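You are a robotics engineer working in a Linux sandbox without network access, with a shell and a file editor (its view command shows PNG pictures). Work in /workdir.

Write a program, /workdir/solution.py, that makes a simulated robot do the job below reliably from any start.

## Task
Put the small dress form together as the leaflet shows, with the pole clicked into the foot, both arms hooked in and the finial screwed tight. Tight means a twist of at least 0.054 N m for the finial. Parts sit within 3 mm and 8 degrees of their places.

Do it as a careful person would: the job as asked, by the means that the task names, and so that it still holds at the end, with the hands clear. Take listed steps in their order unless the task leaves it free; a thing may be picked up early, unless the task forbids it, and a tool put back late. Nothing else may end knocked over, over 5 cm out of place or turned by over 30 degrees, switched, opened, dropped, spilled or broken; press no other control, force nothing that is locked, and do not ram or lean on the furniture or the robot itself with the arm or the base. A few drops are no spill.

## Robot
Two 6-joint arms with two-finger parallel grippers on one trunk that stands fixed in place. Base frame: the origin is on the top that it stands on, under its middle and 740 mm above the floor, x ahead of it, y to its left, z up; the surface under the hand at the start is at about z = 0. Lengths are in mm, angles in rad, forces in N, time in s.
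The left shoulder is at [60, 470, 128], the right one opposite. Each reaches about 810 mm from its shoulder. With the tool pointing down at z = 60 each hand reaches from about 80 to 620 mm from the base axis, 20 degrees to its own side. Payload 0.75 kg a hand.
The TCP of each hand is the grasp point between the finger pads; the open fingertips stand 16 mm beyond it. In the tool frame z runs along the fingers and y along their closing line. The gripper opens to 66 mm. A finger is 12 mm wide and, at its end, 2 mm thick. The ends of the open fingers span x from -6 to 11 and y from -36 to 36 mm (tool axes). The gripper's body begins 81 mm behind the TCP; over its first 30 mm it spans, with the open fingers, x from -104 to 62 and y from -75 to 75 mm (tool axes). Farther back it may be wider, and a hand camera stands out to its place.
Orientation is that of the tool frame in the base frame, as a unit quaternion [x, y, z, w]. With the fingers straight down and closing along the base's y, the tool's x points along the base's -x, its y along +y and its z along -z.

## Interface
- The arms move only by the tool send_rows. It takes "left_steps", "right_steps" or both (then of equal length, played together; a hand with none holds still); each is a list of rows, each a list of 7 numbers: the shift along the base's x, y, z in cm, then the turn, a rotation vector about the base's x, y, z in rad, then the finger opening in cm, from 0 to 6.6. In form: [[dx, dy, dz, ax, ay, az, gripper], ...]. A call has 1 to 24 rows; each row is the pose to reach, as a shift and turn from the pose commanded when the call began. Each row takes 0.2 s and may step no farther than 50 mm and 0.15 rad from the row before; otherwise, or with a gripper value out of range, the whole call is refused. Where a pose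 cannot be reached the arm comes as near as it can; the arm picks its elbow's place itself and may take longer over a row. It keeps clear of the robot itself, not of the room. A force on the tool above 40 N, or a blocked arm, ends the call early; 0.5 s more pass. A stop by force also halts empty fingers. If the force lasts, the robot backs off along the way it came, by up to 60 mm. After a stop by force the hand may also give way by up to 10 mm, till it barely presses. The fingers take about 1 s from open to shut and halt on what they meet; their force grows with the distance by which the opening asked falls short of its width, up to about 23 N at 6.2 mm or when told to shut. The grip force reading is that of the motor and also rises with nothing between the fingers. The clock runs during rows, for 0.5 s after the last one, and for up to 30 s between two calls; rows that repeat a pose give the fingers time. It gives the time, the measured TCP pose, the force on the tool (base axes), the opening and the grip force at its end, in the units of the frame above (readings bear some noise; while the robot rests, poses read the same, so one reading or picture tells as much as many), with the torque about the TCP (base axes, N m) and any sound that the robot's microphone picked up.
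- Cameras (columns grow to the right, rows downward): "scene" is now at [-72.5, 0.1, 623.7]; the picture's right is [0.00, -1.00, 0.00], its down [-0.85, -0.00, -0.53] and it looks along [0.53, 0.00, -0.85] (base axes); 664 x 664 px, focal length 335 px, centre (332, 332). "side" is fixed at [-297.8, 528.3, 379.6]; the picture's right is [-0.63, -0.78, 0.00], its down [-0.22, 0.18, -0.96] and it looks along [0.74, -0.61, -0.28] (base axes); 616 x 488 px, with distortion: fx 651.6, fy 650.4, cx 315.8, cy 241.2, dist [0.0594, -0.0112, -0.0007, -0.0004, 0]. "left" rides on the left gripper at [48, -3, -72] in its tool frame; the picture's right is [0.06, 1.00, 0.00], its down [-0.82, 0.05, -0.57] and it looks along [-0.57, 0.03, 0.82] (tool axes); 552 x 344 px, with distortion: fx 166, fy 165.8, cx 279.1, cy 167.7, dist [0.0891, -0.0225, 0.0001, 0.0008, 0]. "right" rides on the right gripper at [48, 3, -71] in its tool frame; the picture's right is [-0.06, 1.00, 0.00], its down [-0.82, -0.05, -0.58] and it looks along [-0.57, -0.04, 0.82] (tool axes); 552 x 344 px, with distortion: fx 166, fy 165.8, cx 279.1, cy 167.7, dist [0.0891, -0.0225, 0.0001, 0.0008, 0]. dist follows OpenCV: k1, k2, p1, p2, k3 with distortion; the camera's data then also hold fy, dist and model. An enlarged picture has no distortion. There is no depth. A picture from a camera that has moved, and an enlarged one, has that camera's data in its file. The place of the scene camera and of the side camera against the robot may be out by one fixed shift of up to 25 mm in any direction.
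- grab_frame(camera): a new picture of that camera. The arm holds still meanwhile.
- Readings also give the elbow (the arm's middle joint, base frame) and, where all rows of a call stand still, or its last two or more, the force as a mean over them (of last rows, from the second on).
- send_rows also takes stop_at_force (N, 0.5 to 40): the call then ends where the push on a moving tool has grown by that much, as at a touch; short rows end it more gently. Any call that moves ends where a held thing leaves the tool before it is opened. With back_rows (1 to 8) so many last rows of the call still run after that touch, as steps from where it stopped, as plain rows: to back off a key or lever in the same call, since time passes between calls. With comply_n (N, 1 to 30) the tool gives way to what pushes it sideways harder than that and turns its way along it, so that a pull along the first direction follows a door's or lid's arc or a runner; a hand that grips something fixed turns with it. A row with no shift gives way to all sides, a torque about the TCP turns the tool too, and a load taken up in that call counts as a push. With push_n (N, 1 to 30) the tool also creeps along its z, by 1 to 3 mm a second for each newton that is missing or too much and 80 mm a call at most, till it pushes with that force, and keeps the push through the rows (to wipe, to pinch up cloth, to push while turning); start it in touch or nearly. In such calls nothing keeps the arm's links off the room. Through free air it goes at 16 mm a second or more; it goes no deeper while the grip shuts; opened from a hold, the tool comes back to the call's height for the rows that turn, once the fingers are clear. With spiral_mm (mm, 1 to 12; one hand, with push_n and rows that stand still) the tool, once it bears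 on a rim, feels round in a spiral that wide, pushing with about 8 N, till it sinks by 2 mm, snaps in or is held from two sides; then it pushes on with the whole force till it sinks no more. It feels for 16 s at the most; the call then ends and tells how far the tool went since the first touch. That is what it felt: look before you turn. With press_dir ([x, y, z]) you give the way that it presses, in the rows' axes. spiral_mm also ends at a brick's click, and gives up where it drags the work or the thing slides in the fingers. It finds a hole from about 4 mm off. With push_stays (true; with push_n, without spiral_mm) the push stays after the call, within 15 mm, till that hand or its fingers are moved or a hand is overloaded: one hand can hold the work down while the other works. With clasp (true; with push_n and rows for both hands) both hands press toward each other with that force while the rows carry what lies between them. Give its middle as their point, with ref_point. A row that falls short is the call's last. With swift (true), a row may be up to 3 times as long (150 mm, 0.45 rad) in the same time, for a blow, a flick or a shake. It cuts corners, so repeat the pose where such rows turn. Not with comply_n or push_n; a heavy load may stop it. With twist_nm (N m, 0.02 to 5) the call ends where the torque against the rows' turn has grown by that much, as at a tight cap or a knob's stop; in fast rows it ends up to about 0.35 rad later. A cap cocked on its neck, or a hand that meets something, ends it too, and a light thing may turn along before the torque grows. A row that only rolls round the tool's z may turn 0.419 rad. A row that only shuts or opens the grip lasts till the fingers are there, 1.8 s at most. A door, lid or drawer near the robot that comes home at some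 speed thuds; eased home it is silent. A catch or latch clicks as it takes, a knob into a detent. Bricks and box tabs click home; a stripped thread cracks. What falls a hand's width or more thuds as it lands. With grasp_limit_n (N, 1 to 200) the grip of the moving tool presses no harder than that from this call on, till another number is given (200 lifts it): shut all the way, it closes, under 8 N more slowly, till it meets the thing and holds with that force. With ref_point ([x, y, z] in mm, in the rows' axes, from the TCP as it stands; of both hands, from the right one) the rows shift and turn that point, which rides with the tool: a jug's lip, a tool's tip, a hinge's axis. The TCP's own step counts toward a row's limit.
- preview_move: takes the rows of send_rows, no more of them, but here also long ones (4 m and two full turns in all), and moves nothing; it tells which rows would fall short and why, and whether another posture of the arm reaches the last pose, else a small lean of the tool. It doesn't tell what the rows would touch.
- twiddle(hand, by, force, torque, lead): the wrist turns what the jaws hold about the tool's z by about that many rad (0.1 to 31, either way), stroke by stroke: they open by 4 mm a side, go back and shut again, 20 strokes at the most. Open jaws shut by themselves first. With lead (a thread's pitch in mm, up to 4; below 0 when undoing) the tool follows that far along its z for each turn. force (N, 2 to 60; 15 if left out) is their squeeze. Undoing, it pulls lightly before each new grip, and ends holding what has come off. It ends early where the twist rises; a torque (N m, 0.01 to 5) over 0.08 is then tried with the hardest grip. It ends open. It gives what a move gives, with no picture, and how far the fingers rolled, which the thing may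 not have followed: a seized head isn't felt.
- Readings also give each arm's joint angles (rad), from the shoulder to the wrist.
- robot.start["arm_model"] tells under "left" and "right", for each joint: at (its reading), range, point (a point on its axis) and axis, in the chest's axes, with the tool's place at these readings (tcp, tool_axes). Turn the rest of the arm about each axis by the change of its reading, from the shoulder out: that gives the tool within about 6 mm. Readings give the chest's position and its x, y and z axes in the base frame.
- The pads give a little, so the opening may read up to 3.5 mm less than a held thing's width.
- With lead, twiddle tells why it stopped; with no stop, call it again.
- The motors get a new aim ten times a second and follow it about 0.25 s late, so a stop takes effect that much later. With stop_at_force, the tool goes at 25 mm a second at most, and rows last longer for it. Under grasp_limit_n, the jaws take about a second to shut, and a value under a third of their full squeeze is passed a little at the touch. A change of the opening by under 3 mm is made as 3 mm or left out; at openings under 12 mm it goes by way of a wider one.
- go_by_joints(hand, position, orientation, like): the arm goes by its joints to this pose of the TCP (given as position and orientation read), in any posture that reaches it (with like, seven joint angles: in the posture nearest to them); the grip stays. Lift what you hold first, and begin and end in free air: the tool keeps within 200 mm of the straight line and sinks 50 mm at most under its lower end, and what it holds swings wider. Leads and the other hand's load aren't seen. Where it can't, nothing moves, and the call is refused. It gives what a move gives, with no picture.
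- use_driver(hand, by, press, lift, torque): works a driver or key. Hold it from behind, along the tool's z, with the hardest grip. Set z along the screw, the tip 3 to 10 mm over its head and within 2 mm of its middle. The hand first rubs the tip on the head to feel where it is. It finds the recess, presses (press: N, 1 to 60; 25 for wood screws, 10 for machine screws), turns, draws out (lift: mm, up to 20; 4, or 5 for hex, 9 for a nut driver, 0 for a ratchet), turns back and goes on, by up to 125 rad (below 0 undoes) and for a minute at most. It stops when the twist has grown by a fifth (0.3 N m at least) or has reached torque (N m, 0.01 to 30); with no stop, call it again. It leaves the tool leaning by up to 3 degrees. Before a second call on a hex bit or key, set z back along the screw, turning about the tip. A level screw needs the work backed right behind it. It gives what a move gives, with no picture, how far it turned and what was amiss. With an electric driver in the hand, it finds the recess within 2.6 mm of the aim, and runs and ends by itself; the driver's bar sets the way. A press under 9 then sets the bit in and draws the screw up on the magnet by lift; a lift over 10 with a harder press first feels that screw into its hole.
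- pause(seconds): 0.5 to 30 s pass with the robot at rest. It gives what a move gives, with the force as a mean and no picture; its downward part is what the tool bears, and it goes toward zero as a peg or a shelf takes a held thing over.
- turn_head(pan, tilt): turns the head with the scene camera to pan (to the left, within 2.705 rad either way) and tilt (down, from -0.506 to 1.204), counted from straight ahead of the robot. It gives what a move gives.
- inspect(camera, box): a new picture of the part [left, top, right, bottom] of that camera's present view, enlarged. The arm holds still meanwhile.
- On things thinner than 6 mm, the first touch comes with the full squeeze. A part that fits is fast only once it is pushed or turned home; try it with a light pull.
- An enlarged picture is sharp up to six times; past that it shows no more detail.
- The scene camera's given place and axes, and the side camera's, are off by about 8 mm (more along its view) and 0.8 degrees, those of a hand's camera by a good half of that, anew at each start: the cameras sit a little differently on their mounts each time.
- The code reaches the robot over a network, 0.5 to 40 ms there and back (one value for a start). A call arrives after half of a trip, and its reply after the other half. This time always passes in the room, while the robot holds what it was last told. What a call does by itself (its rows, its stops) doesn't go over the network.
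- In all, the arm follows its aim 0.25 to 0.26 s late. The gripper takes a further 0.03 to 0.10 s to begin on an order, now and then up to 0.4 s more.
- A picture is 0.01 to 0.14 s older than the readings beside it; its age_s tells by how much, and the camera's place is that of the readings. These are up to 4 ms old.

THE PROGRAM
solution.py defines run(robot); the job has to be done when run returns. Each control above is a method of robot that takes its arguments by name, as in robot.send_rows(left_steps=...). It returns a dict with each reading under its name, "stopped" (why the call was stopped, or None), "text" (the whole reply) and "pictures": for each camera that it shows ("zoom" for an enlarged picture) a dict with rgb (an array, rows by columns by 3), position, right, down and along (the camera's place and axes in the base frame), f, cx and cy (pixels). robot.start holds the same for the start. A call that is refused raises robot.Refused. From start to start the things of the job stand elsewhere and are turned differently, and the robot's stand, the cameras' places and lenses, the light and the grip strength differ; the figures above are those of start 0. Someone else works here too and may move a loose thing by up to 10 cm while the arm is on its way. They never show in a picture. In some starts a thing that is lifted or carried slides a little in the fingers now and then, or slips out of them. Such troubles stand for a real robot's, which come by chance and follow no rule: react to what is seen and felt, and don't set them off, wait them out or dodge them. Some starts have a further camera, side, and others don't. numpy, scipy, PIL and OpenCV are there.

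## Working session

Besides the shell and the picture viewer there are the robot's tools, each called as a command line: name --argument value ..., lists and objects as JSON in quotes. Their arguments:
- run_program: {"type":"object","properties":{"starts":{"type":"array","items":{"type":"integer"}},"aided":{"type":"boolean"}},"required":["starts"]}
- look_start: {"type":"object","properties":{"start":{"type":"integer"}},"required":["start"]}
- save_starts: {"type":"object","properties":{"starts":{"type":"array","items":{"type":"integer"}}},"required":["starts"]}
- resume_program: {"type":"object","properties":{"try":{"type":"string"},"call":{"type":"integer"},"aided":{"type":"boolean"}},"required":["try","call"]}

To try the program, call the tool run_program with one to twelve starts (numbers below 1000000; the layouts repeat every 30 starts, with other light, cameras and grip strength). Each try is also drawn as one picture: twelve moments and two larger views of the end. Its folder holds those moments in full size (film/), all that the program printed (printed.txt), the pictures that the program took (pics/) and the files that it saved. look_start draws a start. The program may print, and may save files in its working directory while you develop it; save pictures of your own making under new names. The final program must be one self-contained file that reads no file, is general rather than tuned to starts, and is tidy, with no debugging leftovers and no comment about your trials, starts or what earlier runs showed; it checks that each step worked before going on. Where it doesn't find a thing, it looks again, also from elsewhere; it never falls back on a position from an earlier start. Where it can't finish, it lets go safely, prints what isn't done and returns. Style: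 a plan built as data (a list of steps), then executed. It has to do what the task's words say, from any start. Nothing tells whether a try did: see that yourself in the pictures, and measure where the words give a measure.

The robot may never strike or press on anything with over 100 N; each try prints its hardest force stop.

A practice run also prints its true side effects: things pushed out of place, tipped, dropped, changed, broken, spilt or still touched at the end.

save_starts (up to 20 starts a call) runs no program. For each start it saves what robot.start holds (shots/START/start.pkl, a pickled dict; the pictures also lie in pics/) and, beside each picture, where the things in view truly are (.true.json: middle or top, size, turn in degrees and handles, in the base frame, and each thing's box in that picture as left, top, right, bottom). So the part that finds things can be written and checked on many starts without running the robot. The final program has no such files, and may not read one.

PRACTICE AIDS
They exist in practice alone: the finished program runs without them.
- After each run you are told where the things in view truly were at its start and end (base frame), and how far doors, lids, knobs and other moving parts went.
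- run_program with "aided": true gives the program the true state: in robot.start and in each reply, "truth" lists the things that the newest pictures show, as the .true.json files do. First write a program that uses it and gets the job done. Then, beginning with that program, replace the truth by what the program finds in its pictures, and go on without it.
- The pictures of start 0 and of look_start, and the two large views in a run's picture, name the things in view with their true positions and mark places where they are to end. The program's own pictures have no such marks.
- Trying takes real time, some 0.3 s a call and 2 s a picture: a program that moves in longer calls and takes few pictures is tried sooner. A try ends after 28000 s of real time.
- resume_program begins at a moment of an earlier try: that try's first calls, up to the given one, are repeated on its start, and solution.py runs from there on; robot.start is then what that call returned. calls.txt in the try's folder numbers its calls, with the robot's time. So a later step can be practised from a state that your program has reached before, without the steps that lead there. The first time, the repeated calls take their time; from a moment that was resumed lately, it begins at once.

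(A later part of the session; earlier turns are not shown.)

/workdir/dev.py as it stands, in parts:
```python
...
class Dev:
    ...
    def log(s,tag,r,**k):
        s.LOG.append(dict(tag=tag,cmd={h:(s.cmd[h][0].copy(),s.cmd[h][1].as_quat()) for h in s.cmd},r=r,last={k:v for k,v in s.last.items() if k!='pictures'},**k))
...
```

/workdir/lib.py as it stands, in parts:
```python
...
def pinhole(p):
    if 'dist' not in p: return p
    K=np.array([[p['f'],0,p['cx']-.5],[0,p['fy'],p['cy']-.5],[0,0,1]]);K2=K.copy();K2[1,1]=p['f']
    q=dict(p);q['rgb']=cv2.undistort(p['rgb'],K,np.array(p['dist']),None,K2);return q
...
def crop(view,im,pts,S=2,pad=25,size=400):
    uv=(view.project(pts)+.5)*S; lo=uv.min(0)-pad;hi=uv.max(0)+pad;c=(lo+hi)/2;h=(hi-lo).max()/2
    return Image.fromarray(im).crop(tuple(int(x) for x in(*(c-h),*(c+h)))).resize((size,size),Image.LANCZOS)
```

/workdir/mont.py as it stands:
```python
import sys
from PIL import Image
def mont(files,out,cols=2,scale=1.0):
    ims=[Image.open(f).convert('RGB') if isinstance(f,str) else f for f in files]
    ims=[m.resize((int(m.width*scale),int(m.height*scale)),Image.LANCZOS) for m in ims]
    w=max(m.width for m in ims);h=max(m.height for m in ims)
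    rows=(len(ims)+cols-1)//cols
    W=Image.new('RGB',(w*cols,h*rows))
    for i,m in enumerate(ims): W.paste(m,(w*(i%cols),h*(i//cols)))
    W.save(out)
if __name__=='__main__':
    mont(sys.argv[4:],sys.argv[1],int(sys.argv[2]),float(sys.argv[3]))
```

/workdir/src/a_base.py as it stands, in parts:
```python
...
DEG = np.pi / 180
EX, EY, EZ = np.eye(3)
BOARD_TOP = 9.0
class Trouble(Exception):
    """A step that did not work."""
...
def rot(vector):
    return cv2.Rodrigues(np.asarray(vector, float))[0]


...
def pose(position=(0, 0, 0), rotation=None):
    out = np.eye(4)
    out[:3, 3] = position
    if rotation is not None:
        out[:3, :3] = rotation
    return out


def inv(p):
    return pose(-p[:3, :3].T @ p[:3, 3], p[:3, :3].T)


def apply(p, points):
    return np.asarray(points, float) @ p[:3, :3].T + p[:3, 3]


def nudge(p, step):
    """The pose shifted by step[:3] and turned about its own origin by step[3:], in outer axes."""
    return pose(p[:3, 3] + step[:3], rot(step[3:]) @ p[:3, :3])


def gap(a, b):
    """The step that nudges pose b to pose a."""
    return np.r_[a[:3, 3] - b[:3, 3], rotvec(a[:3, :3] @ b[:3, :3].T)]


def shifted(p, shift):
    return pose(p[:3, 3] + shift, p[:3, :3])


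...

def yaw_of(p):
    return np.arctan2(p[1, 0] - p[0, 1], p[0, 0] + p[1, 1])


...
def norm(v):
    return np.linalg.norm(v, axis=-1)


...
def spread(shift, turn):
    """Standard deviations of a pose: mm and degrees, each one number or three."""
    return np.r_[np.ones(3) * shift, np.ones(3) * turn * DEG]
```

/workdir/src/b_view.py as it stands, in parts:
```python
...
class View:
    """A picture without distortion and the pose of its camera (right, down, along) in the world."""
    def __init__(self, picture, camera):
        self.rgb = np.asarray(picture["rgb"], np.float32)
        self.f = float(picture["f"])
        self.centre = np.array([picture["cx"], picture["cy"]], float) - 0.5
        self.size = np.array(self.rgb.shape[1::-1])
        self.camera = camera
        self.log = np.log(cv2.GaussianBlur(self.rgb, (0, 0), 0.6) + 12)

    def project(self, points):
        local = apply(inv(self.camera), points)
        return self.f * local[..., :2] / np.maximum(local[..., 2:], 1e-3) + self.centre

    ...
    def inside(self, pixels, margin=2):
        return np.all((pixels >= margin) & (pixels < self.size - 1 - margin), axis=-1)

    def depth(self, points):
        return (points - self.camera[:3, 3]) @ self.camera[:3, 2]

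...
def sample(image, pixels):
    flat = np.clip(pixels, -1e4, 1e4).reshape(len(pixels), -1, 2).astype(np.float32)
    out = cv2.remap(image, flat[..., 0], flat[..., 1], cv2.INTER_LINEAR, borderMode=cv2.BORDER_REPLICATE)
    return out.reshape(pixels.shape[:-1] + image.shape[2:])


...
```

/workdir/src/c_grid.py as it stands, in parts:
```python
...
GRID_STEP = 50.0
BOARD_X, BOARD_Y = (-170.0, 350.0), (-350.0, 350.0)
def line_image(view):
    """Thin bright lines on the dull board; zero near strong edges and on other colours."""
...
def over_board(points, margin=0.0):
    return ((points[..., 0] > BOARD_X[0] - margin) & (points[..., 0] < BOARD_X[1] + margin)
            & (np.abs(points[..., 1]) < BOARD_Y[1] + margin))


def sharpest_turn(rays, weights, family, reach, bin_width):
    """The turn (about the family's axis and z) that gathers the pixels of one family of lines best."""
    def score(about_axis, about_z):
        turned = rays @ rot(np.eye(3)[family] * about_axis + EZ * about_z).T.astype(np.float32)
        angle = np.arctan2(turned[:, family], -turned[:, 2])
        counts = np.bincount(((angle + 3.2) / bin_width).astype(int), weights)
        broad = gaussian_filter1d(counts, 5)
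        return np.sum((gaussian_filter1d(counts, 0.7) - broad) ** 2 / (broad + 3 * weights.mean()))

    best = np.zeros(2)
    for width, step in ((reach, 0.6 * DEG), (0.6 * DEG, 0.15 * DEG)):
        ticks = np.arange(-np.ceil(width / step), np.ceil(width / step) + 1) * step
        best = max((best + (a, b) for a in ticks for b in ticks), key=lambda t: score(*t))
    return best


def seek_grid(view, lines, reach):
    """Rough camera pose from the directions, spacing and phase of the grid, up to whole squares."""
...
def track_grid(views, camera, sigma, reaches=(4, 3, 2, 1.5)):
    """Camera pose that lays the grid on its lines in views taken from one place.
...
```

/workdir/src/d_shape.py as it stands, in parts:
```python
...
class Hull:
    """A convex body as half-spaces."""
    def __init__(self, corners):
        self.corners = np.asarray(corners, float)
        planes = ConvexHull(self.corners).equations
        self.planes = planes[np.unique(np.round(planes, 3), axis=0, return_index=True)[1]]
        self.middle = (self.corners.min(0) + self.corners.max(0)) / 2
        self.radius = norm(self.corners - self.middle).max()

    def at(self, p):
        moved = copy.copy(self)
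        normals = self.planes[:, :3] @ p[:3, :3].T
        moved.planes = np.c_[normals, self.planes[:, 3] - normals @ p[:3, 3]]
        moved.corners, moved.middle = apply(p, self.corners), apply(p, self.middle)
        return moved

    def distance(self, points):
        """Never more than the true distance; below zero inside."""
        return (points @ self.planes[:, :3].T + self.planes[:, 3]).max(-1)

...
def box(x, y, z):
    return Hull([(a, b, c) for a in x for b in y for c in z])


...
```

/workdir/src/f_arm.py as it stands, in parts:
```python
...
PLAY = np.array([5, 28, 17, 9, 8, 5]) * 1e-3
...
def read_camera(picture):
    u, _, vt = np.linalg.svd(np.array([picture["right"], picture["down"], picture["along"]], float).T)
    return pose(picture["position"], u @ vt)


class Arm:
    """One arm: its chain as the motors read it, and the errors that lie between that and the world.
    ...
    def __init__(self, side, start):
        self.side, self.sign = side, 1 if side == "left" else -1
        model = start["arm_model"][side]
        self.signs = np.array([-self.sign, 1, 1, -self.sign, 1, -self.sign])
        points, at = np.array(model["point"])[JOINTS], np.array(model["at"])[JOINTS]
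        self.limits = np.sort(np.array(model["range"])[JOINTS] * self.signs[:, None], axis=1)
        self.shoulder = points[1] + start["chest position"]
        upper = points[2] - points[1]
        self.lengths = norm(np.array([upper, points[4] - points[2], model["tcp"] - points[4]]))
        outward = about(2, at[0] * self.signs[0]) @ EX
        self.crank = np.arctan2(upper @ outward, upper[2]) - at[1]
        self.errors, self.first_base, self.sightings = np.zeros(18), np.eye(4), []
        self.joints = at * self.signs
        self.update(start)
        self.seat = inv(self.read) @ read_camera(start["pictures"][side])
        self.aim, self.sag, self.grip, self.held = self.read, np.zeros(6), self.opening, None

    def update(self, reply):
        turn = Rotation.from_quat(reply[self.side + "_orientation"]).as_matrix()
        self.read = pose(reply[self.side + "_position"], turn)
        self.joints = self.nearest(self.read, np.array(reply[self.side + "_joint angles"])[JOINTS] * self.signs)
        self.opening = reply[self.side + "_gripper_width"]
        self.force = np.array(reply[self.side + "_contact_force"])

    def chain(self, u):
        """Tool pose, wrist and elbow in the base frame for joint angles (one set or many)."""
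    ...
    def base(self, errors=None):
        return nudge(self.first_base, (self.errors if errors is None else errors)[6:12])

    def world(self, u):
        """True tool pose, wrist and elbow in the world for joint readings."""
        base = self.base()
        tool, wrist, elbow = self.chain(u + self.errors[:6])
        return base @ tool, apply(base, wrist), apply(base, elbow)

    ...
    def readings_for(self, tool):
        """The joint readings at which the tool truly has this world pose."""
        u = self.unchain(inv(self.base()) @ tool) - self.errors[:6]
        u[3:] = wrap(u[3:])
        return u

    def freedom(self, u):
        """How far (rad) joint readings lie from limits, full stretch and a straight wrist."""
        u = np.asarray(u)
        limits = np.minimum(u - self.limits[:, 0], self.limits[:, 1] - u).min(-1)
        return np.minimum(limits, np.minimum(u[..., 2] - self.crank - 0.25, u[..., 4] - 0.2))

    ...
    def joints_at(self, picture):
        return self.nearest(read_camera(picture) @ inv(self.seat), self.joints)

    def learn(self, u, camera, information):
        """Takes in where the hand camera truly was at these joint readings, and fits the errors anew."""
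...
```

View /workdir/start0/pics/000_scene.png

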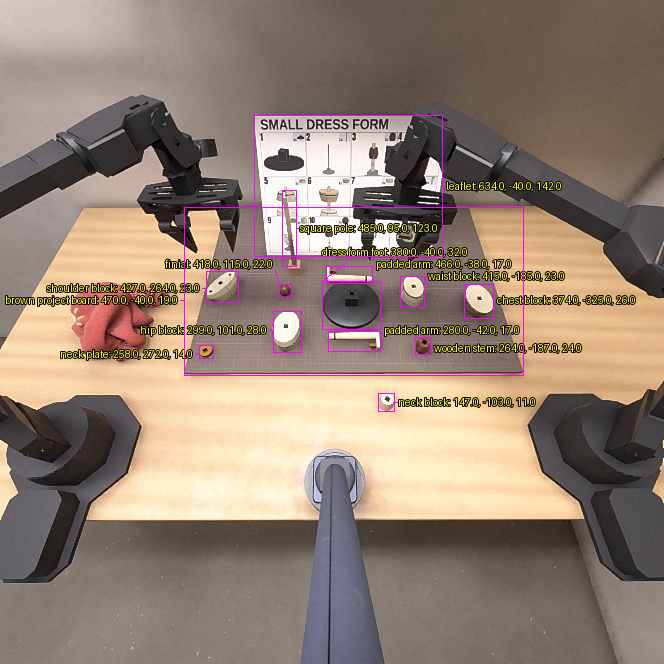

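View /workdir/start0/pics/000_side.png

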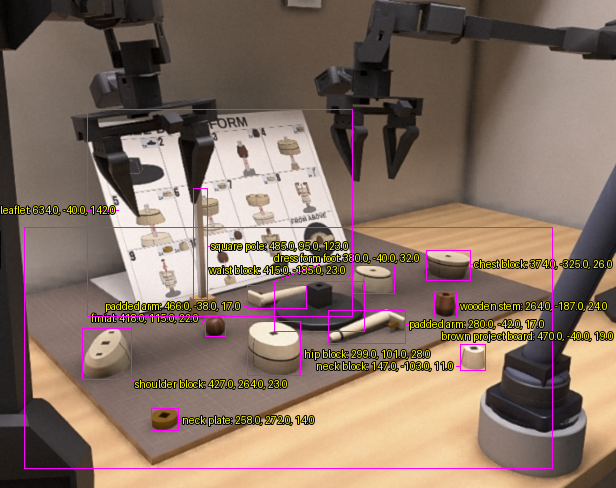

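```bash
cd /workdir && python - <<'E'
import pickle,numpy as np
L=pickle.load(open('runs/007_start31/log.pkl','rb'))
r=L[0]['r']; print(r.keys()); print(r['text'][:1200]); print({k:v for k,v in r['pictures']['scene'].items() if k!='rgb'}); print({k:v for k,v in r['pictures']['left'].items() if k!='rgb'})
print(np.round(r['arm_model']['left']['range'],2).tolist())
e=[e for e in L if e['tag']=='mv'][3]['r']; print(e.keys()); print(e['text'])
e=[e for e in L if e['tag']=='calz'][0]['r']; print(e.keys()); print(e['text'][:600]); print({k:v for k,v in e['pictures']['zoom'].items() if k!='rgb'})
E
python - <<'E'
import sys; sys.path.insert(0,'/workdir')
from mont import mont
from PIL import Image
mont([Image.open(f'/workdir/shots/{s}/pics/000_scene.png').crop((60,80,604,560)) for s in (1,3,7,12,21,25)],'/workdir/m1.png',3,1)
E
```

```text
dict_keys(['stopped', 'text', 'clock', 'left_position', 'left_orientation', 'left_contact_force', 'left_torque', 'left_gripper_width', 'left_finger_force', 'left_joint angles', 'left_elbow', 'right_position', 'right_orientation', 'right_contact_force', 'right_torque', 'right_gripper_width', 'right_finger_force', 'right_joint angles', 'right_elbow', 'chest position', 'chest axes', 'head pan, tilt', 'pictures', 'arm_model'])
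clock: 0.0
left_position: [333.8, 120.9, 269.0]
left_orientation: [0.0, 1.0, 0.005, -0.003]
left_contact_force: [-0.6, 0.2, -0.6]
left_torque: [0.02, -0.03, 0.01]
left_gripper_width: 66.0
left_finger_force: 0.1
left_joint angles: [0.906, 0.34, 0.0, 0.969, 0.0, 1.845, 0.906]
left_elbow: [155.9, 346.8, 390.9]
right_position: [324.0, -144.4, 273.1]
right_orientation: [0.0, 1.0, -0.004, -0.003]
right_contact_force: [-0.1, -0.2, -0.1]
right_torque: [0.05, -0.04, -0.02]
right_gripper_width: 66.0
right_finger_force: 0.1
right_joint angles: [0.888, 0.239, 0.0, 1.105, 0.002, 1.808, 0.887]
right_elbow: [141.0, -369.9, 405.1]
chest position: [-0.1, 0.0, 128.1]
chest axes: [[1.0, 0.0, 0.0], [0.0, 1.0, 0.0], [0.0, 0.0, 1.0]]
head pan, tilt: [-0.061, 0.913]
{'position': array([-63.6,  -5.9, 633. ]), 'right': array([-0.0611, -0.9981,  0.    ]), 'down': array([-0.7895,  0.0484, -0.6119]), 'along': array([ 0.6108, -0.0374, -0.7909]), 'f': 322.1, 'cx': 332.0, 'cy': 332.0, 'age_s': 0.042}
{'position': array([287.2, 117.8, 341.3]), 'right': array([-0.0605,  0.9982,  0.0106]), 'down': array([0.8217, 0.0438, 0.5682]), 'along': array([ 0.5667,  0.0431, -0.8228]), 'f': 166.0, 'cx': 279.1, 'cy': 167.7, 'fy': 165.8, 'dist': array([ 0.0891, -0.0225,  0.0001,  0.0008,  0.    ]), 'model': 'radial', 'age_s': 0.038}
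[[-3.05, 3.05], [-1.82, 1.22], [0.0, 0.0], [0.03, 3.11], [-3.05, 3.05], [-1.83, 2.2], [-3.05, 3.05]]
dict_keys(['stopped', 'text', 'clock', 'left_position', 'left_orientation', 'left_contact_force', 'left_torque', 'left_gripper_width', 'left_finger_force', 'left_joint angles', 'left_elbow', 'right_position', 'right_orientation', 'right_contact_force', 'right_torque', 'right_gripper_width', 'right_finger_force', 'right_joint angles', 'right_elbow', "left joints allow a turn about the tool's z of", 'chest position', 'chest axes', 'head pan, tilt', 'pictures'])
clock: 7.4
left_position: [304.9, 73.4, 135.4]
left_orientation: [0.314, 0.949, 0.0, -0.011]
left_contact_force: [8.2, -13.4, 3.6]
left_torque: [0.28, 0.27, 0.02]
left_gripper_width: 66.0
left_finger_force: 0.0
left_joint angles: [1.012, 0.407, 0.0, 1.314, 0.014, 1.438, 0.37]
left_elbow: [151.9, 323.0, 379.8]
right_position: [264.5, -327.0, 335.1]
right_orientation: [0.0, 1.0, 0.002, -0.002]
right_contact_force: [5.5, 5.3, 3.4]
right_torque: [0.2, -0.28, -0.04]
right_gripper_width: 66.0
right_finger_force: 0.1
right_joint angles: [0.606, -0.302, 0.0, 1.524, 0.005, 1.922, 0.607]
right_elbow: [33.0, -487.8, 432.1]
left joints allow a turn about the tool's z of: [3.316, -2.618]
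chest position: [-0.1, 0.0, 128.1]
chest axes: [[1.0, 0.0, 0.0], [0.0, 1.0, 0.0], [0.0, 0.0, 1.0]]
head pan, tilt: [-0.061, 0.913]
dict_keys(['stopped', 'text', '2.10 times; it has an f, cx and cy of its own', 'pictures'])
2.10 times; it has an f, cx and cy of its own
{'position': array([269.1,  98.6, 382.7]), 'right': array([ 0.565 ,  0.825 , -0.0125]), 'down': array([ 0.6808, -0.4577,  0.5719]), 'along': array([ 0.4661, -0.3318, -0.8202]), 'f': 347.8, 'cx': 282.2, 'cy': 334.2, 'age_s': 0.044}
```

View /workdir/m1.png

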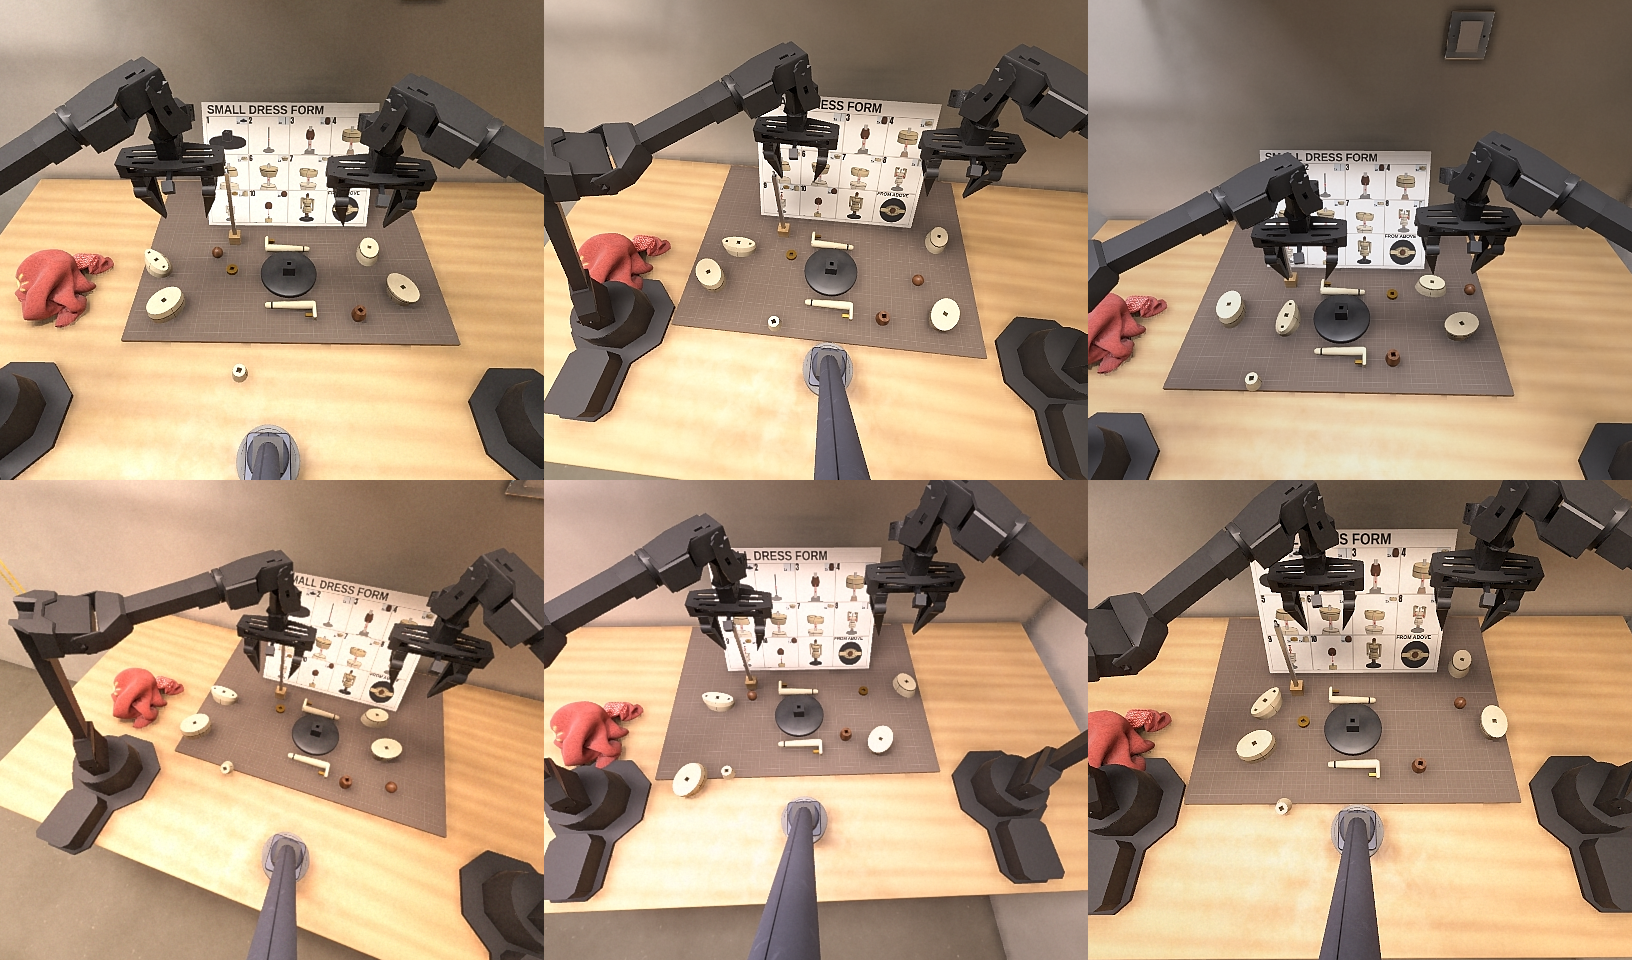

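```bash
cd /workdir && python - <<'E'
import re
s=open('src/a_base.py').read()
s=s.replace('''def yaw_of(p):''','''def aimed(position, azimuth, lean, roll=0.0):
    """Tool pose whose fingers lean from straight down toward an azimuth; at roll 0 its camera is beneath."""
    return pose(position, rot(EZ * azimuth) @ rot(EY * (np.pi - lean)) @ rot(EZ * roll))


def backed(tool, distance):
    return shifted(tool, -distance * tool[:3, 2])


def yaw_of(p):''')
open('src/a_base.py','w').write(s)
s=open('src/b_view.py').read()
s=s.replace('''        self.size = np.array(self.rgb.shape[1::-1])
''','''        if "dist" in picture:
            lens = [np.array([[self.f, 0, self.centre[0]], [0, fy, self.centre[1]], [0, 0, 1]])
                    for fy in (picture["fy"], self.f)]
            self.rgb = cv2.undistort(self.rgb, lens[0], np.array(picture["dist"], float), None, lens[1])
        self.size = np.array(self.rgb.shape[1::-1])
''')
s=s.replace('''    def depth(self, points):''','''    def sees(self, points, margin=2):
        return self.inside(self.project(points), margin) & (self.depth(points) > 10)

    def depth(self, points):''')
open('src/b_view.py','w').write(s)
s=open('src/c_grid.py').read()
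s=s.replace('''def sharpest_turn(''','''def board_shift(view, ticks):
    """The shift of the camera (x and y among ticks) that lays the board's rim on its edge in the picture."""
    along_x, along_y = (np.arange(low + 10, high, 10) for low, high in (BOARD_X, BOARD_Y))
    rim = [(x, y, side, 0) for x, side in zip(BOARD_X, (-1, 1)) for y in along_y]
    rim = np.array(rim + [(x, y, 0, side) for y, side in zip(BOARD_Y, (-1, 1)) for x in along_x])
    level = view.log.mean(2)

    def contrast(shift):
        outer, inner = (np.c_[rim[:, :2] - shift[:2] + way * rim[:, 2:], np.full(len(rim), 5)] for way in (14, -14))
        step = sample(level, view.project(outer)) - sample(level, view.project(inner))
        return np.sum(np.clip(step, -0.2, 0.5) * (view.sees(outer) & view.sees(inner)))

    return max((np.array([x, y, 0]) for x in ticks for y in ticks), key=contrast)


def sharpest_turn(''')
open('src/c_grid.py','w').write(s)
s=open('lib.py').read()
s=re.sub(r"def pinhole\(p\):.*?return q\n","def pinhole(p): return p\n",s,flags=re.S)
open('lib.py','w').write(s)
s=open('src/f_arm.py').read()
s=s.replace('''        self.aim, self.sag, self.grip, self.held = self.read, np.zeros(6), self.opening, None
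''','''        self.aim, self.sag, self.lead = self.read, np.zeros(6), np.zeros(6)
        self.grip, self.load, self.held = self.opening, None, None
''')
open('src/f_arm.py','w').write(s)
E
cat > src/g_space.py <<'E'
# ---------------------------------------------------------------- room for the arms

def finger_hull(side):
    levels = ((16, -3, 11, 3), (-55, -33, 32, 28), (-80, -28, 25, 28))
    return Hull([(x, side * y, z) for z, back, front, thick in levels for x in (back, front) for y in (0, thick)])


FINGERS = [finger_hull(1), finger_hull(-1)]
PALM = [box((-33, 25), (-76, 76), (-105, -68)), box((25, 62), (-14, 14), (-95, -64)),
        box((-104, -33), (-22, 22), (-135, -93)), box((-35, 35), (-36, 36), (-215, -105))]
PALM_SKIN = np.vstack([hull.skin(14) for hull in PALM])
FINGER_SKINS = [hull.skin(5) for hull in FINGERS]
FINGER_SKINS = [skin[(skin[:, 2] > -20) | (np.arange(len(skin)) % 4 == 0)] for skin in FINGER_SKINS]
LINK_RADIUS = 42.0


def hand_hulls(tool, opening):
    jaws = [hull.at(tool @ pose(EY * side * opening / 2)) for hull, side in zip(FINGERS, (1, -1))]
    return jaws + [hull.at(tool) for hull in PALM]


def hand_skin(opening):
    return np.vstack([skin + EY * side * opening / 2 for skin, side in zip(FINGER_SKINS, (1, -1))] + [PALM_SKIN])


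def link_points(arm, joints):
    """Points along the upper arm and the forearm."""
    _, wrist, elbow = arm.world(joints)
    shoulder = apply(arm.base(), arm.shoulder)
    share = np.linspace(0, 1, 8)[:, None]
    return np.concatenate([elbow[..., None, :] + share[:4] * (shoulder - elbow)[..., None, :],
                           elbow[..., None, :] + share * (wrist - elbow)[..., None, :]], -2)


def arm_hulls(arm, joints, opening):
    tool, wrist, elbow = arm.world(joints)
    ends = ((apply(arm.base(), arm.shoulder), elbow), (elbow, wrist))
    cube = box(*[(-0.8 * LINK_RADIUS, 0.8 * LINK_RADIUS)] * 3).corners
    return hand_hulls(tool, opening) + [Hull(np.vstack([a + cube, b + cube])) for a, b in ends]


class Space:
    """What one arm, with its fingers so far apart and a load (points in tool axes), has to keep clear of."""

    def __init__(self, arm, hulls, opening, load=None, floor=True):
        self.arm, self.hulls, self.floor = arm, hulls, floor
        self.skin = hand_skin(opening) if load is None else np.vstack([hand_skin(opening), load])

    def room(self, points, enough):
        """Distance to the nearest obstacle for each set of points, up to enough."""
        least = np.full(len(points), float(enough))
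        if self.floor:
            least = np.minimum(least, (points[..., 2] - BOARD_TOP * over_board(points, 3)).min(1))
        low, high = points.min(1), points.max(1)
        for hull in self.hulls:
            sets = np.nonzero(np.all((low < hull.high + enough) & (high > hull.low - enough), 1))[0]
            if len(sets):
                near = np.all((points[sets] > hull.low - enough) & (points[sets] < hull.high + enough), 2)
                np.minimum.at(least, sets[np.nonzero(near)[0]], hull.distance(points[sets][near]))
        return least

    def hand_room(self, tools, enough=30):
        tools = np.reshape(tools, (-1, 4, 4))
        return self.room(self.skin @ tools[:, :3, :3].transpose(0, 2, 1) + tools[:, None, :3, 3], enough)

    def clearance(self, joints, enough=30):
        joints = np.reshape(joints, (-1, 6))
        links = self.room(link_points(self.arm, joints), enough + LINK_RADIUS) - LINK_RADIUS
        return np.minimum(self.hand_room(self.arm.world(joints)[0], enough), links)

    def route(self, start, goal, margin):
        """Corners of a path in joint angles that keeps the margin, or as much of it as its ends have."""
        ends = self.clearance([start, goal], margin)
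        random = np.random.default_rng(1)

        def free(a, b):
            path = between(a, b, 0.025)
            away = np.stack([travel(path, start), travel(path, goal)], 1)
            needed = np.minimum(margin, (ends - 1 + 25 * away).min(1))
            return all(np.all(self.clearance(path[k::6], margin) >= needed[k::6]) for k in (3, 0, 5, 2, 4, 1)
                       if k < len(path))

        trees, trail = [[(start, None)], [(goal, None)]], [start, goal] if free(start, goal) else None
        for attempt in range(400):
            if trail:
                break
            grown, other = trees[attempt % 2], trees[1 - attempt % 2]
            target = start + random.uniform(-0.2, 1.2) * (goal - start) + random.normal(0, 0.15 + attempt / 300, 6)
            target[1] -= random.uniform(0, 0.4)
            node = min(grown, key=lambda n: travel(n[0], target))
            target = node[0] + (target - node[0]) * min(1, random.uniform(0.1, 0.8) / travel(node[0], target))
            if self.arm.freedom(target) < 0.03 or not free(node[0], target):
                continue
            grown.append((target, node))
            for node in sorted(other, key=lambda n: travel(n[0], target))[:2] + other[:1]:
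                if not trail and free(target, node[0]):
                    trail = (branch(grown[-1])[::-1] + branch(node))[::1 if attempt % 2 == 0 else -1]
        if not trail:
            raise Trouble(f"no clear way for the {self.arm.side} arm")
        corners = [0]
        while corners[-1] < len(trail) - 1:
            at = corners[-1]
            corners.append(next(k for k in range(len(trail) - 1, at, -1) if k == at + 1 or free(trail[at], trail[k])))
        return [trail[k] for k in corners]


def branch(node):
    return [node[0]] + (branch(node[1]) if node[1] else [])


def travel(a, b):
    """Distance between joint angles, the joints weighed by how far they move the hand."""
    return norm((np.asarray(a) - b) * (1, 1, 0.8, 0.4, 0.45, 0.25))


def between(a, b, step):
    return np.linspace(a, b, int(np.ceil(travel(a, b) / step)) + 2)


def straight(start, end, step=6.0, turn=0.03):
    """Poses on the straight way from one pose to another, without the first."""
    whole = gap(end, start)
    count = int(max(1, np.ceil(norm(whole[:3]) / step), np.ceil(norm(whole[3:]) / turn)))
    return [nudge(start, whole * k / count) for k in range(1, count + 1)]
E
python - <<'E'
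s=open('/workdir/src/d_shape.py').read()
s=s.replace('''        self.middle = (self.corners.min(0) + self.corners.max(0)) / 2
        self.radius = norm(self.corners - self.middle).max()
''','''        self.low, self.high = self.corners.min(0), self.corners.max(0)
''')
s=s.replace('''        moved.corners, moved.middle = apply(p, self.corners), apply(p, self.middle)
        return moved
''','''        moved.corners = apply(p, self.corners)
        moved.low, moved.high = moved.corners.min(0), moved.corners.max(0)
        return moved

    def skin(self, spacing):
        """Points on the surface: the corners, and others about so far apart."""
        first, second = np.triu_indices(len(self.corners), 1)
        share = np.linspace(0, 1, int(2 * norm(self.high - self.low) / spacing) + 2)[:, None, None]
        points = (self.corners[first] * share + self.corners[second] * (1 - share)).reshape(-1, 3)
        depth = np.sort(points @ self.planes[:, :3].T + self.planes[:, 3], 1)[:, -3:]
        points = points[np.argsort(-np.sum(depth > -0.05, 1), kind="stable")[:np.sum(depth[:, 2] > -0.05)]]
        return np.unique(np.vstack([self.corners, points[np.unique(points // spacing, axis=0, return_index=True)[1]]]),
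                         axis=0)
''')
open('/workdir/src/d_shape.py','w').write(s)
E
cat > src/h_rig.py <<'E'
# ---------------------------------------------------------------- moving and looking

HAND_ZOOM = (0.25, 0.0, 0.75, 0.5)
OPEN = 66.0


class Rig:
    """The robot: moves that make up for the play of the joints, and pictures placed in the world."""

    def __init__(self, robot):
        self.robot = robot
        self.arms = [Arm(side, robot.start) for side in ("left", "right")]
        self.plain = {name: robot.start["pictures"][name] for name in ("scene", "left", "right")}
        self.scene_camera, self.heard = None, ""

    def other(self, arm):
        return self.arms[1 - self.arms.index(arm)]

    def note(self, reply):
        for arm in self.arms:
            arm.update(reply)
        self.heard += " ".join(line for line in reply["text"].lower().splitlines() if "sound" in line or "heard" in line)

    def send(self, arm, aims, **options):
        """Plays tool poses (as the motors read them), one a row; tells why the robot stopped, if it did."""
        aims = [step for before, aim in zip([arm.aim] + aims, aims) for step in straight(before, aim, 45, 0.1)]
        for first in range(0, len(aims), 24):
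            batch = aims[first:first + 24]
            rows = [[*(gap(aim, arm.aim) / (10, 10, 10, 1, 1, 1)).tolist(), float(arm.grip) / 10] for aim in batch]
            reply = self.robot.send_rows(**{arm.side + "_steps": rows}, **options)
            self.note(reply)
            arm.aim = batch[-1]
            if reply["stopped"]:
                arm.aim, arm.lead = arm.read, np.zeros(6)
                return reply["stopped"]
        return None

    def drive(self, arm, path, learn=True, **options):
        """Follows joint readings, each joint led by half its play in the way that it goes."""
        aims, reached, moved = [], arm.joints, np.zeros(6, bool)
        for joints in path:
            moving = np.abs(joints - reached) > 0.0011
            arm.lead = np.where(moving, np.sign(joints - reached) * PLAY / 2, arm.lead)
            reached, moved = np.where(moving, joints, reached), moved | moving
            aims.append(arm.chain(joints + arm.sag + arm.lead)[0])
        stopped = self.send(arm, aims, **options)
        if learn and not stopped:
            arm.sag = np.clip(arm.sag + 0.8 * moved * (path[-1] - arm.joints), -0.04, 0.04)
        return stopped

    def follow(self, arm, corners, step=0.06):
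        path = np.vstack([between(a, b, step)[1:] for a, b in zip(corners, corners[1:])])
        ease = [path[-1] + share * (np.vstack([corners[0], path])[-2] - path[-1]) for share in (0.4, 0.1)]
        stopped = self.drive(arm, [*path[:-1], *ease, path[-1]])
        if stopped:
            raise Trouble(f"the {arm.side} arm was stopped on its way: {stopped}")

    def glide(self, arm, tool, step=6.0, **options):
        """Takes the tool straight to a world pose, so many mm a row."""
        return self.drive(arm, [arm.readings_for(p) for p in straight(arm.tool(), tool, step)], **options)

    def settle(self, arm, tool, within=0.7, tries=5):
        """Works the tool to a nearby world pose; gives the mm that are left."""
        for _ in range(tries):
            miss = gap(tool, arm.tool())
            if norm(miss[:3]) < within and norm(miss[3:]) < within * 0.5 * DEG:
                break
            self.drive(arm, [arm.readings_for(tool)])
        return norm(gap(tool, arm.tool())[:3])

    def jaws(self, arm, opening, **options):
        arm.grip = float(np.clip(opening, 0, OPEN))
        self.send(arm, [arm.aim] * 2, **options)
        return arm.opening

    def picture(self, camera, part=None):
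        """A new picture; part is the box to enlarge, in shares of the width and height."""
        if part is None:
            self.plain[camera] = self.robot.grab_frame(camera=camera)["pictures"][camera]
            return self.plain[camera]
        height, width = self.plain[camera]["rgb"].shape[:2]
        corners = np.multiply(part, (width, height, width, height))
        return self.robot.inspect(camera=camera, box=corners.tolist())["pictures"]["zoom"]

    def part_round(self, name, camera, points, least):
        """The box of a camera's picture that holds the points and is no smaller than least."""
        plain = self.plain[name]
        local = apply(inv(camera), points)
        pixels = plain["f"] * local[:, :2] / np.maximum(local[:, 2:], 20) + (plain["cx"], plain["cy"])
        shares = np.clip(pixels / plain["rgb"].shape[1::-1], 0, 1)
        half = max(least, np.ptp(shares, axis=0).max()) / 2
        middle = np.clip((shares.min(0) + shares.max(0)) / 2, half, 1 - half)
        return np.r_[middle - half, middle + half]

    def scene_view(self, points=None):
        part = None if points is None else self.part_round("scene", self.scene_camera, points, 1 / 6)
        return View(self.picture("scene", part), self.scene_camera)

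    def hand_view(self, arm, points=None):
        camera = arm.camera(arm.joints)
        part = HAND_ZOOM if points is None else self.part_round(arm.side, camera, points, 0.3)
        picture = self.picture(arm.side, part)
        return View(picture, arm.camera(arm.joints_at(picture)))

    def place_scene_camera(self):
        """Finds the scene camera's pose over the board, and from it roughly where the robot stands."""
        given = read_camera(self.picture("scene"))
        whole = View(self.plain["scene"], given)
        self.scene_camera = shifted(given, board_shift(whole, np.arange(-500, 201, 10.0)))
        views = [self.scene_view(np.array([(x, y + side, BOARD_TOP) for x in (-170, 150) for y in (-150, 150)]))
                 for side in (-190, 190)]
        views.append(self.scene_view(np.array([(x, y, BOARD_TOP) for x in (-170, 150) for y in (-300, 300)])))
        found = []
        for view in views:
            view.camera = self.scene_camera
            whole.camera = seek_grid(view, line_image(view)[0], 3 * DEG)
            if whole.camera is not None:
                guess = shifted(whole.camera, board_shift(whole, GRID_STEP * np.arange(-1, 2)))
                found.append(track_grid(views, guess, spread(10, 1)))
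        if not found or max(f[2] for f in found) < 200:
            raise Trouble("the grid of the board is not to be seen")
        self.scene_camera = max(found, key=lambda f: f[2])[0]
        if not any(arm.sightings for arm in self.arms):
            for arm in self.arms:
                arm.first_base = pose((self.scene_camera - given)[:3, 3] * (1, 1, 0))

    def sight_grid(self, arm, view=None):
        """Finds the hand camera's pose from the grid and lets the arm learn its errors from it."""
        view = view or self.hand_view(arm)
        joints, expected = arm.joints, arm.camera(arm.joints)
        doubt = arm.doubt(joints) + spread(0.7, 0.15)
        guess, views = expected, [view]
        if doubt[:3].max() > 2.5 or doubt[3:].max() > 0.6 * DEG:
            guess = seek_grid(view, line_image(view)[0], min(3 * doubt[3:].max(), 10 * DEG) + DEG)
            if guess is None:
                return False
            if not arm.sightings:
                views.append(View(self.picture(arm.side), guess))
                guess = shifted(guess, board_shift(views[1], GRID_STEP * np.arange(-1, 2)))
        camera, information, count, share = track_grid(views, guess, 2 * doubt, (6, 4, 3, 2, 1.5))
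        believed = count > 60 and share > 0.5 and np.all(np.abs(gap(camera, expected)) < 4.5 * doubt)
        if believed:
            arm.learn(joints, camera, information)
        view.camera = arm.camera(joints)
        return believed
E
cat > exp1.py <<'E'
exec(open('/workdir/lib.py').read())
import time
def run(robot):
    rig=Rig(robot); t0=time.time()
    foot=np.array([t for t in robot.start['truth'] if 'foot' in t['name']][0]['centre'])*(1,1,0)
    for arm in rig.arms:
        u=arm.joints.copy(); u[1]-=.25
        rig.follow(arm,[arm.joints,u,arm.readings_for(aimed((230,arm.sign*370,330),0,0))])
    rig.note(robot.turn_head(pan=0.0,tilt=1.0))
    rig.place_scene_camera(); print('scene',time.time()-t0,rig.arms[0].first_base[:3,3]+foot)
    hulls=[box((100,110),(130,140),(0,237)),box((158,350),(-210,210),(0,274)),box((-170,158),(-350,350),(0,50))]
    for arm in rig.arms:
        s=arm.sign
        sp=Space(arm,hulls+arm_hulls(rig.other(arm),rig.other(arm).joints,66),66)
        park=arm.joints
        for x,y,z,az,lean,roll in [(-40,260,230,0,0,0),(-60,200,170,-60,0,0),(-60,220,170,-150,0,0),(-50,120,150,-90,40,0),(0,230,150,0,35,0),(-60,180,150,180,35,0),(-80,0,170,-45,30,60),(-80,0,170,-45,30,-60),(20,260,150,45,25,0)]:
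            u=arm.readings_for(aimed((x,s*y,z),s*az*DEG,lean*DEG,s*roll*DEG))
            if arm.freedom(u)<.05 or sp.clearance(u,40)[0]<35: print('skip',arm.freedom(u),sp.clearance(u,40)); continue
            t=time.time(); c=sp.route(arm.joints,u,35); t1=time.time(); rig.follow(arm,c); t2=time.time()
            e=arm.camera(arm.joints); ok=rig.sight_grid(arm); g=gap(arm.camera(arm.joints),e)
            print(arm.side,len(c),ok,g[:3],g[3:]/DEG,arm.doubt(arm.joints,'tool')[:3],'miss',(u-arm.joints)*1e3,np.diff([t,t1,t2,time.time()]))
        print(arm.errors[:6]/DEG,arm.base()[:3,3]+foot,arm.errors[12:15])
        for k in range(6):
            T=aimed((-60+k*7,s*100+(-1)**k*9,200+(k%3)*5),-s*90*DEG,50*DEG)
            if k==0: rig.follow(arm,sp.route(arm.joints,arm.readings_for(T),30))
            else: rig.glide(arm,T)
            out=[]
            for i in range(6):
                g=gap(T,arm.tool()); out.append('%.1f/%.2f'%(norm(g[:3]),norm(g[3:])/DEG)); rig.drive(arm,[arm.readings_for(T)])
            print(out,arm.sag*1e3)
        rig.follow(arm,sp.route(arm.joints,park,35))
    print(time.time()-t0)
E
cp exp1.py solution.py; python -c "
exec(open('lib.py').read())
print(len(PALM_SKIN),[len(s) for s in FINGER_SKINS])"
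```

```text
414 [160, 180]
```

run_program --starts '[3]' --aided true

```text
start 3: the program crashed; ended at 0 s after 0 calls; force stops 0; side effects: none; picture: runs/009_start3/film.png
truly, at the start (base frame, mm): wooden stem middle [120.0, -115.0, 24.0], turned -90.0 degrees; hip block middle [181.0, 298.0, 28.0], turned 41.0 degrees; waist block middle [351.0, -264.0, 23.0], turned -14.0 degrees; chest block middle [138.0, -248.0, 26.0], turned 148.0 degrees; shoulder block middle [276.0, 252.0, 23.0], turned 88.0 degrees; neck block middle [85.0, 126.0, 20.0], turned 29.0 degrees; neck plate middle [266.0, 115.0, 14.0], turned 5.0 degrees; padded arm middle [130.0, 8.0, 17.0], turned 0.0 degrees; padded arm middle [316.0, 12.0, 17.0], turned -180.0 degrees; square pole middle [331.0, 145.0, 123.0], turned -90.0 degrees; finial middle [226.0, -204.0, 22.0], turned 70.0 degrees; leaflet middle [484.0, 10.0, 142.0], turned -90.0 degrees; brown project board middle [320.0, 10.0, 19.0], turned -90.0 degrees; dress form foot middle [230.0, 10.0, 32.0], turned -90.0 degrees
truly, at the end (base frame, mm): wooden stem middle [120.0, -115.0, 24.0], turned -90.0 degrees; hip block middle [181.0, 298.0, 28.0], turned 41.0 degrees; waist block middle [351.0, -264.0, 23.0], turned -14.0 degrees; chest block middle [138.0, -248.0, 26.0], turned 148.0 degrees; shoulder block middle [276.0, 252.0, 23.0], turned 88.0 degrees; neck block middle [85.0, 126.0, 20.0], turned 29.0 degrees; neck plate middle [266.0, 115.0, 14.0], turned 5.0 degrees; padded arm middle [130.0, 8.0, 17.0], turned 0.0 degrees; padded arm middle [316.0, 12.0, 17.0], turned -180.0 degrees; square pole middle [331.0, 145.0, 123.0], turned -90.0 degrees; finial middle [226.0, -204.0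, 22.0], turned 70.0 degrees; leaflet middle [484.0, 10.0, 142.0], turned -90.0 degrees; brown project board middle [320.0, 10.0, 19.0], turned -90.0 degrees; dress form foot middle [230.0, 10.0, 32.0], turned -90.0 degrees
Traceback (most recent call last):
  File "solution.py", line 1, in <module>
    exec(open('/workdir/lib.py').read())
    ~~~~^^^^^^^^^^^^^^^^^^^^^^^^^^^^^^^^
  File "<string>", line 4, in <module>
ModuleNotFoundError: No module named 'mont'
```

```bash
cd /workdir && sed -i '1s|.*|import glob,pickle,sys,time; sys.path.insert(0,"/workdir")|' lib.py && head -3 lib.py
```

```text
import glob,pickle,sys,time; sys.path.insert(0,"/workdir")
for _f in sorted(glob.glob('/workdir/src/*.py')): exec(compile(open(_f).read(),_f,'exec'))
from PIL import Image
```

run_program --starts '[3]' --aided true

```text
start 3: the program ran to its end; ended at 207 s after 141 calls; force stops 0; side effects: none; picture: runs/010_start3/film.png
truly, at the start (base frame, mm): wooden stem middle [120.0, -115.0, 24.0], turned -90.0 degrees; hip block middle [181.0, 298.0, 28.0], turned 41.0 degrees; waist block middle [351.0, -264.0, 23.0], turned -14.0 degrees; chest block middle [138.0, -248.0, 26.0], turned 148.0 degrees; shoulder block middle [276.0, 252.0, 23.0], turned 88.0 degrees; neck block middle [85.0, 126.0, 20.0], turned 29.0 degrees; neck plate middle [266.0, 115.0, 14.0], turned 5.0 degrees; padded arm middle [130.0, 8.0, 17.0], turned 0.0 degrees; padded arm middle [316.0, 12.0, 17.0], turned -180.0 degrees; square pole middle [331.0, 145.0, 123.0], turned -90.0 degrees; finial middle [226.0, -204.0, 22.0], turned 70.0 degrees; leaflet middle [484.0, 10.0, 142.0], turned -90.0 degrees; brown project board middle [320.0, 10.0, 19.0], turned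 -90.0 degrees; dress form foot middle [230.0, 10.0, 32.0], turned -90.0 degrees
truly, at the end (base frame, mm): wooden stem middle [120.0, -115.0, 24.0], turned -90.0 degrees; hip block middle [181.0, 298.0, 28.0], turned 41.0 degrees; waist block middle [351.0, -264.0, 23.0], turned -14.0 degrees; chest block middle [138.0, -248.0, 26.0], turned 148.0 degrees; shoulder block middle [276.0, 252.0, 23.0], turned 88.0 degrees; neck block middle [85.0, 126.0, 20.0], turned 29.0 degrees; neck plate middle [266.0, 115.0, 14.0], turned 5.0 degrees; padded arm middle [130.0, 8.0, 17.0], turned 0.0 degrees; padded arm middle [316.0, 12.0, 17.0], turned -180.0 degrees; square pole middle [331.0, 145.0, 123.0], turned -90.0 degrees; finial middle [226.0, -204.0, 22.0], turned 70.0 degrees
98 -34.48 -40.  ]
['0.8/0.30', '1.5/0.34', '1.3/0.35', '0.7/0.21', '0.7/0.21', '0.3/0.36'] [-14.84   2.46   7.54  39.57 -40.   -40.  ]
['2.5/0.31', '2.1/0.17', '1.9/0.40', '3.7/0.47', '2.4/0.61', '1.3/0.28'] [-14.13   5.49  10.62  25.98 -38.22 -26.5 ]
['1.5/0.43', '1.8/0.52', '4.2/0.41', '1.9/0.47', '1.4/0.34', '3.5/0.50'] [-11.02   2.39  10.58  22.78 -36.18 -20.7 ]
['0.7/0.13', '2.0/0.52', '3.2/0.70', '1.0/0.25', '1.3/0.13', '2.1/0.29'] [-12.29   2.16   8.01  25.81 -36.36 -20.88]
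right 2 True [-38.58 -16.87   9.82] [-1.    0.94  1.14] [4.08 4.09 3.71] miss [-10.32   9.81 -17.47   4.9    3.66  -8.35] [0.   1.24 1.19]
right 2 True [-0.5   1.9  -1.36] [ 0.3  -0.15 -0.05] [1.4  2.68 3.57] miss [10.64 -5.85  0.79 -9.81 -3.16  8.48] [0.   1.59 0.52]
right 2 True [-3.24  1.33 -0.02] [ 0.   -0.1  -0.01] [0.48 0.47 2.89] miss [  2.87 -17.88  17.62 -10.46 -26.36   4.22] [0.   1.67 0.43]
right 2 True [-0.2  -2.08 -0.6 ] [-0.19  0.12 -0.08] [0.5  0.46 0.89] miss [  1.8    7.99 -15.13 -10.29 -20.97   2.17] [0.   1.9  0.51]
right 2 True [-0.42  0.04 -0.17] [-0.13 -0.1  -0.06] [0.44 0.37 0.8 ] miss [-10.39  14.46 -10.73  14.27  19.99  -1.29] [0.   2.84 0.44]
right 2 True [0.37 0.25 0.46] [ 0.01  0.04 -0.02] [0.29 0.32 0.75] miss [ -1.85 -20.48  19.05   4.73 -21.71 -19.86] [0.   4.22 0.53]
right 2 True [-0.15 -0.   -0.22] [-0.05 -0.02 -0.03] [0.52 0.27 0.66] miss [  5.78  -2.64  -5.18 -25.91  12.56  34.92] [0.   2.79 0.41]
right 2 True [-0.06  0.06 -0.12] [-0.   -0.03 -0.03] [0.38 0.25 0.58] miss [-11.62   4.61  -4.28  40.46   7.74 -37.4 ] [0.   3.18 0.4 ]
right 2 True [-0.1  -0.03  0.02] [ 0.04 -0.03  0.01] [0.24 0.24 0.59] miss [-1.44 10.22 -5.5  -0.53 -2.14  2.71] [0.   1.46 0.41]
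[ 0.32  0.14 -0.19  0.5   1.3  -1.29] [-42.46  -1.3   -0.13] [-2.88 -2.51 -8.31]
['4.4/1.34', '0.8/0.64', '1.3/0.48', '0.8/0.39', '0.8/0.25', '1.3/0.34'] [  7.99  -6.51   1.18 -20.06 -22.18  13.89]
['1.2/0.36', '1.1/0.28', '1.3/0.45', '0.2/0.35', '0.4/0.24', '0.4/0.28'] [ 10.18  -6.6    2.29 -11.08 -27.19  10.24]
['0.7/0.41', '1.8/0.41', '0.6/0.25', '1.1/0.39', '1.7/0.45', '0.8/0.19'] [  8.33  -5.66  -0.85  -7.47 -25.55   6.39]
['1.3/0.37', '1.0/0.28', '1.1/0.17', '0.6/0.15', '0.1/0.20', '0.2/0.14'] [  8.6   -7.79   0.39 -18.93 -24.64  17.14]
['0.9/0.41', '1.9/0.53', '0.9/0.26', '1.0/0.16', '1.0/0.22', '1.0/0.27'] [  9.14  -7.6    0.92 -16.56 -24.42  14.42]
['0.6/0.22', '1.5/0.16', '0.1/0.14', '1.2/0.31', '1.5/0.38', '1.2/0.21'] [  9.9   -5.94   2.   -11.72 -27.26  11.33]
102.92381501197815
```

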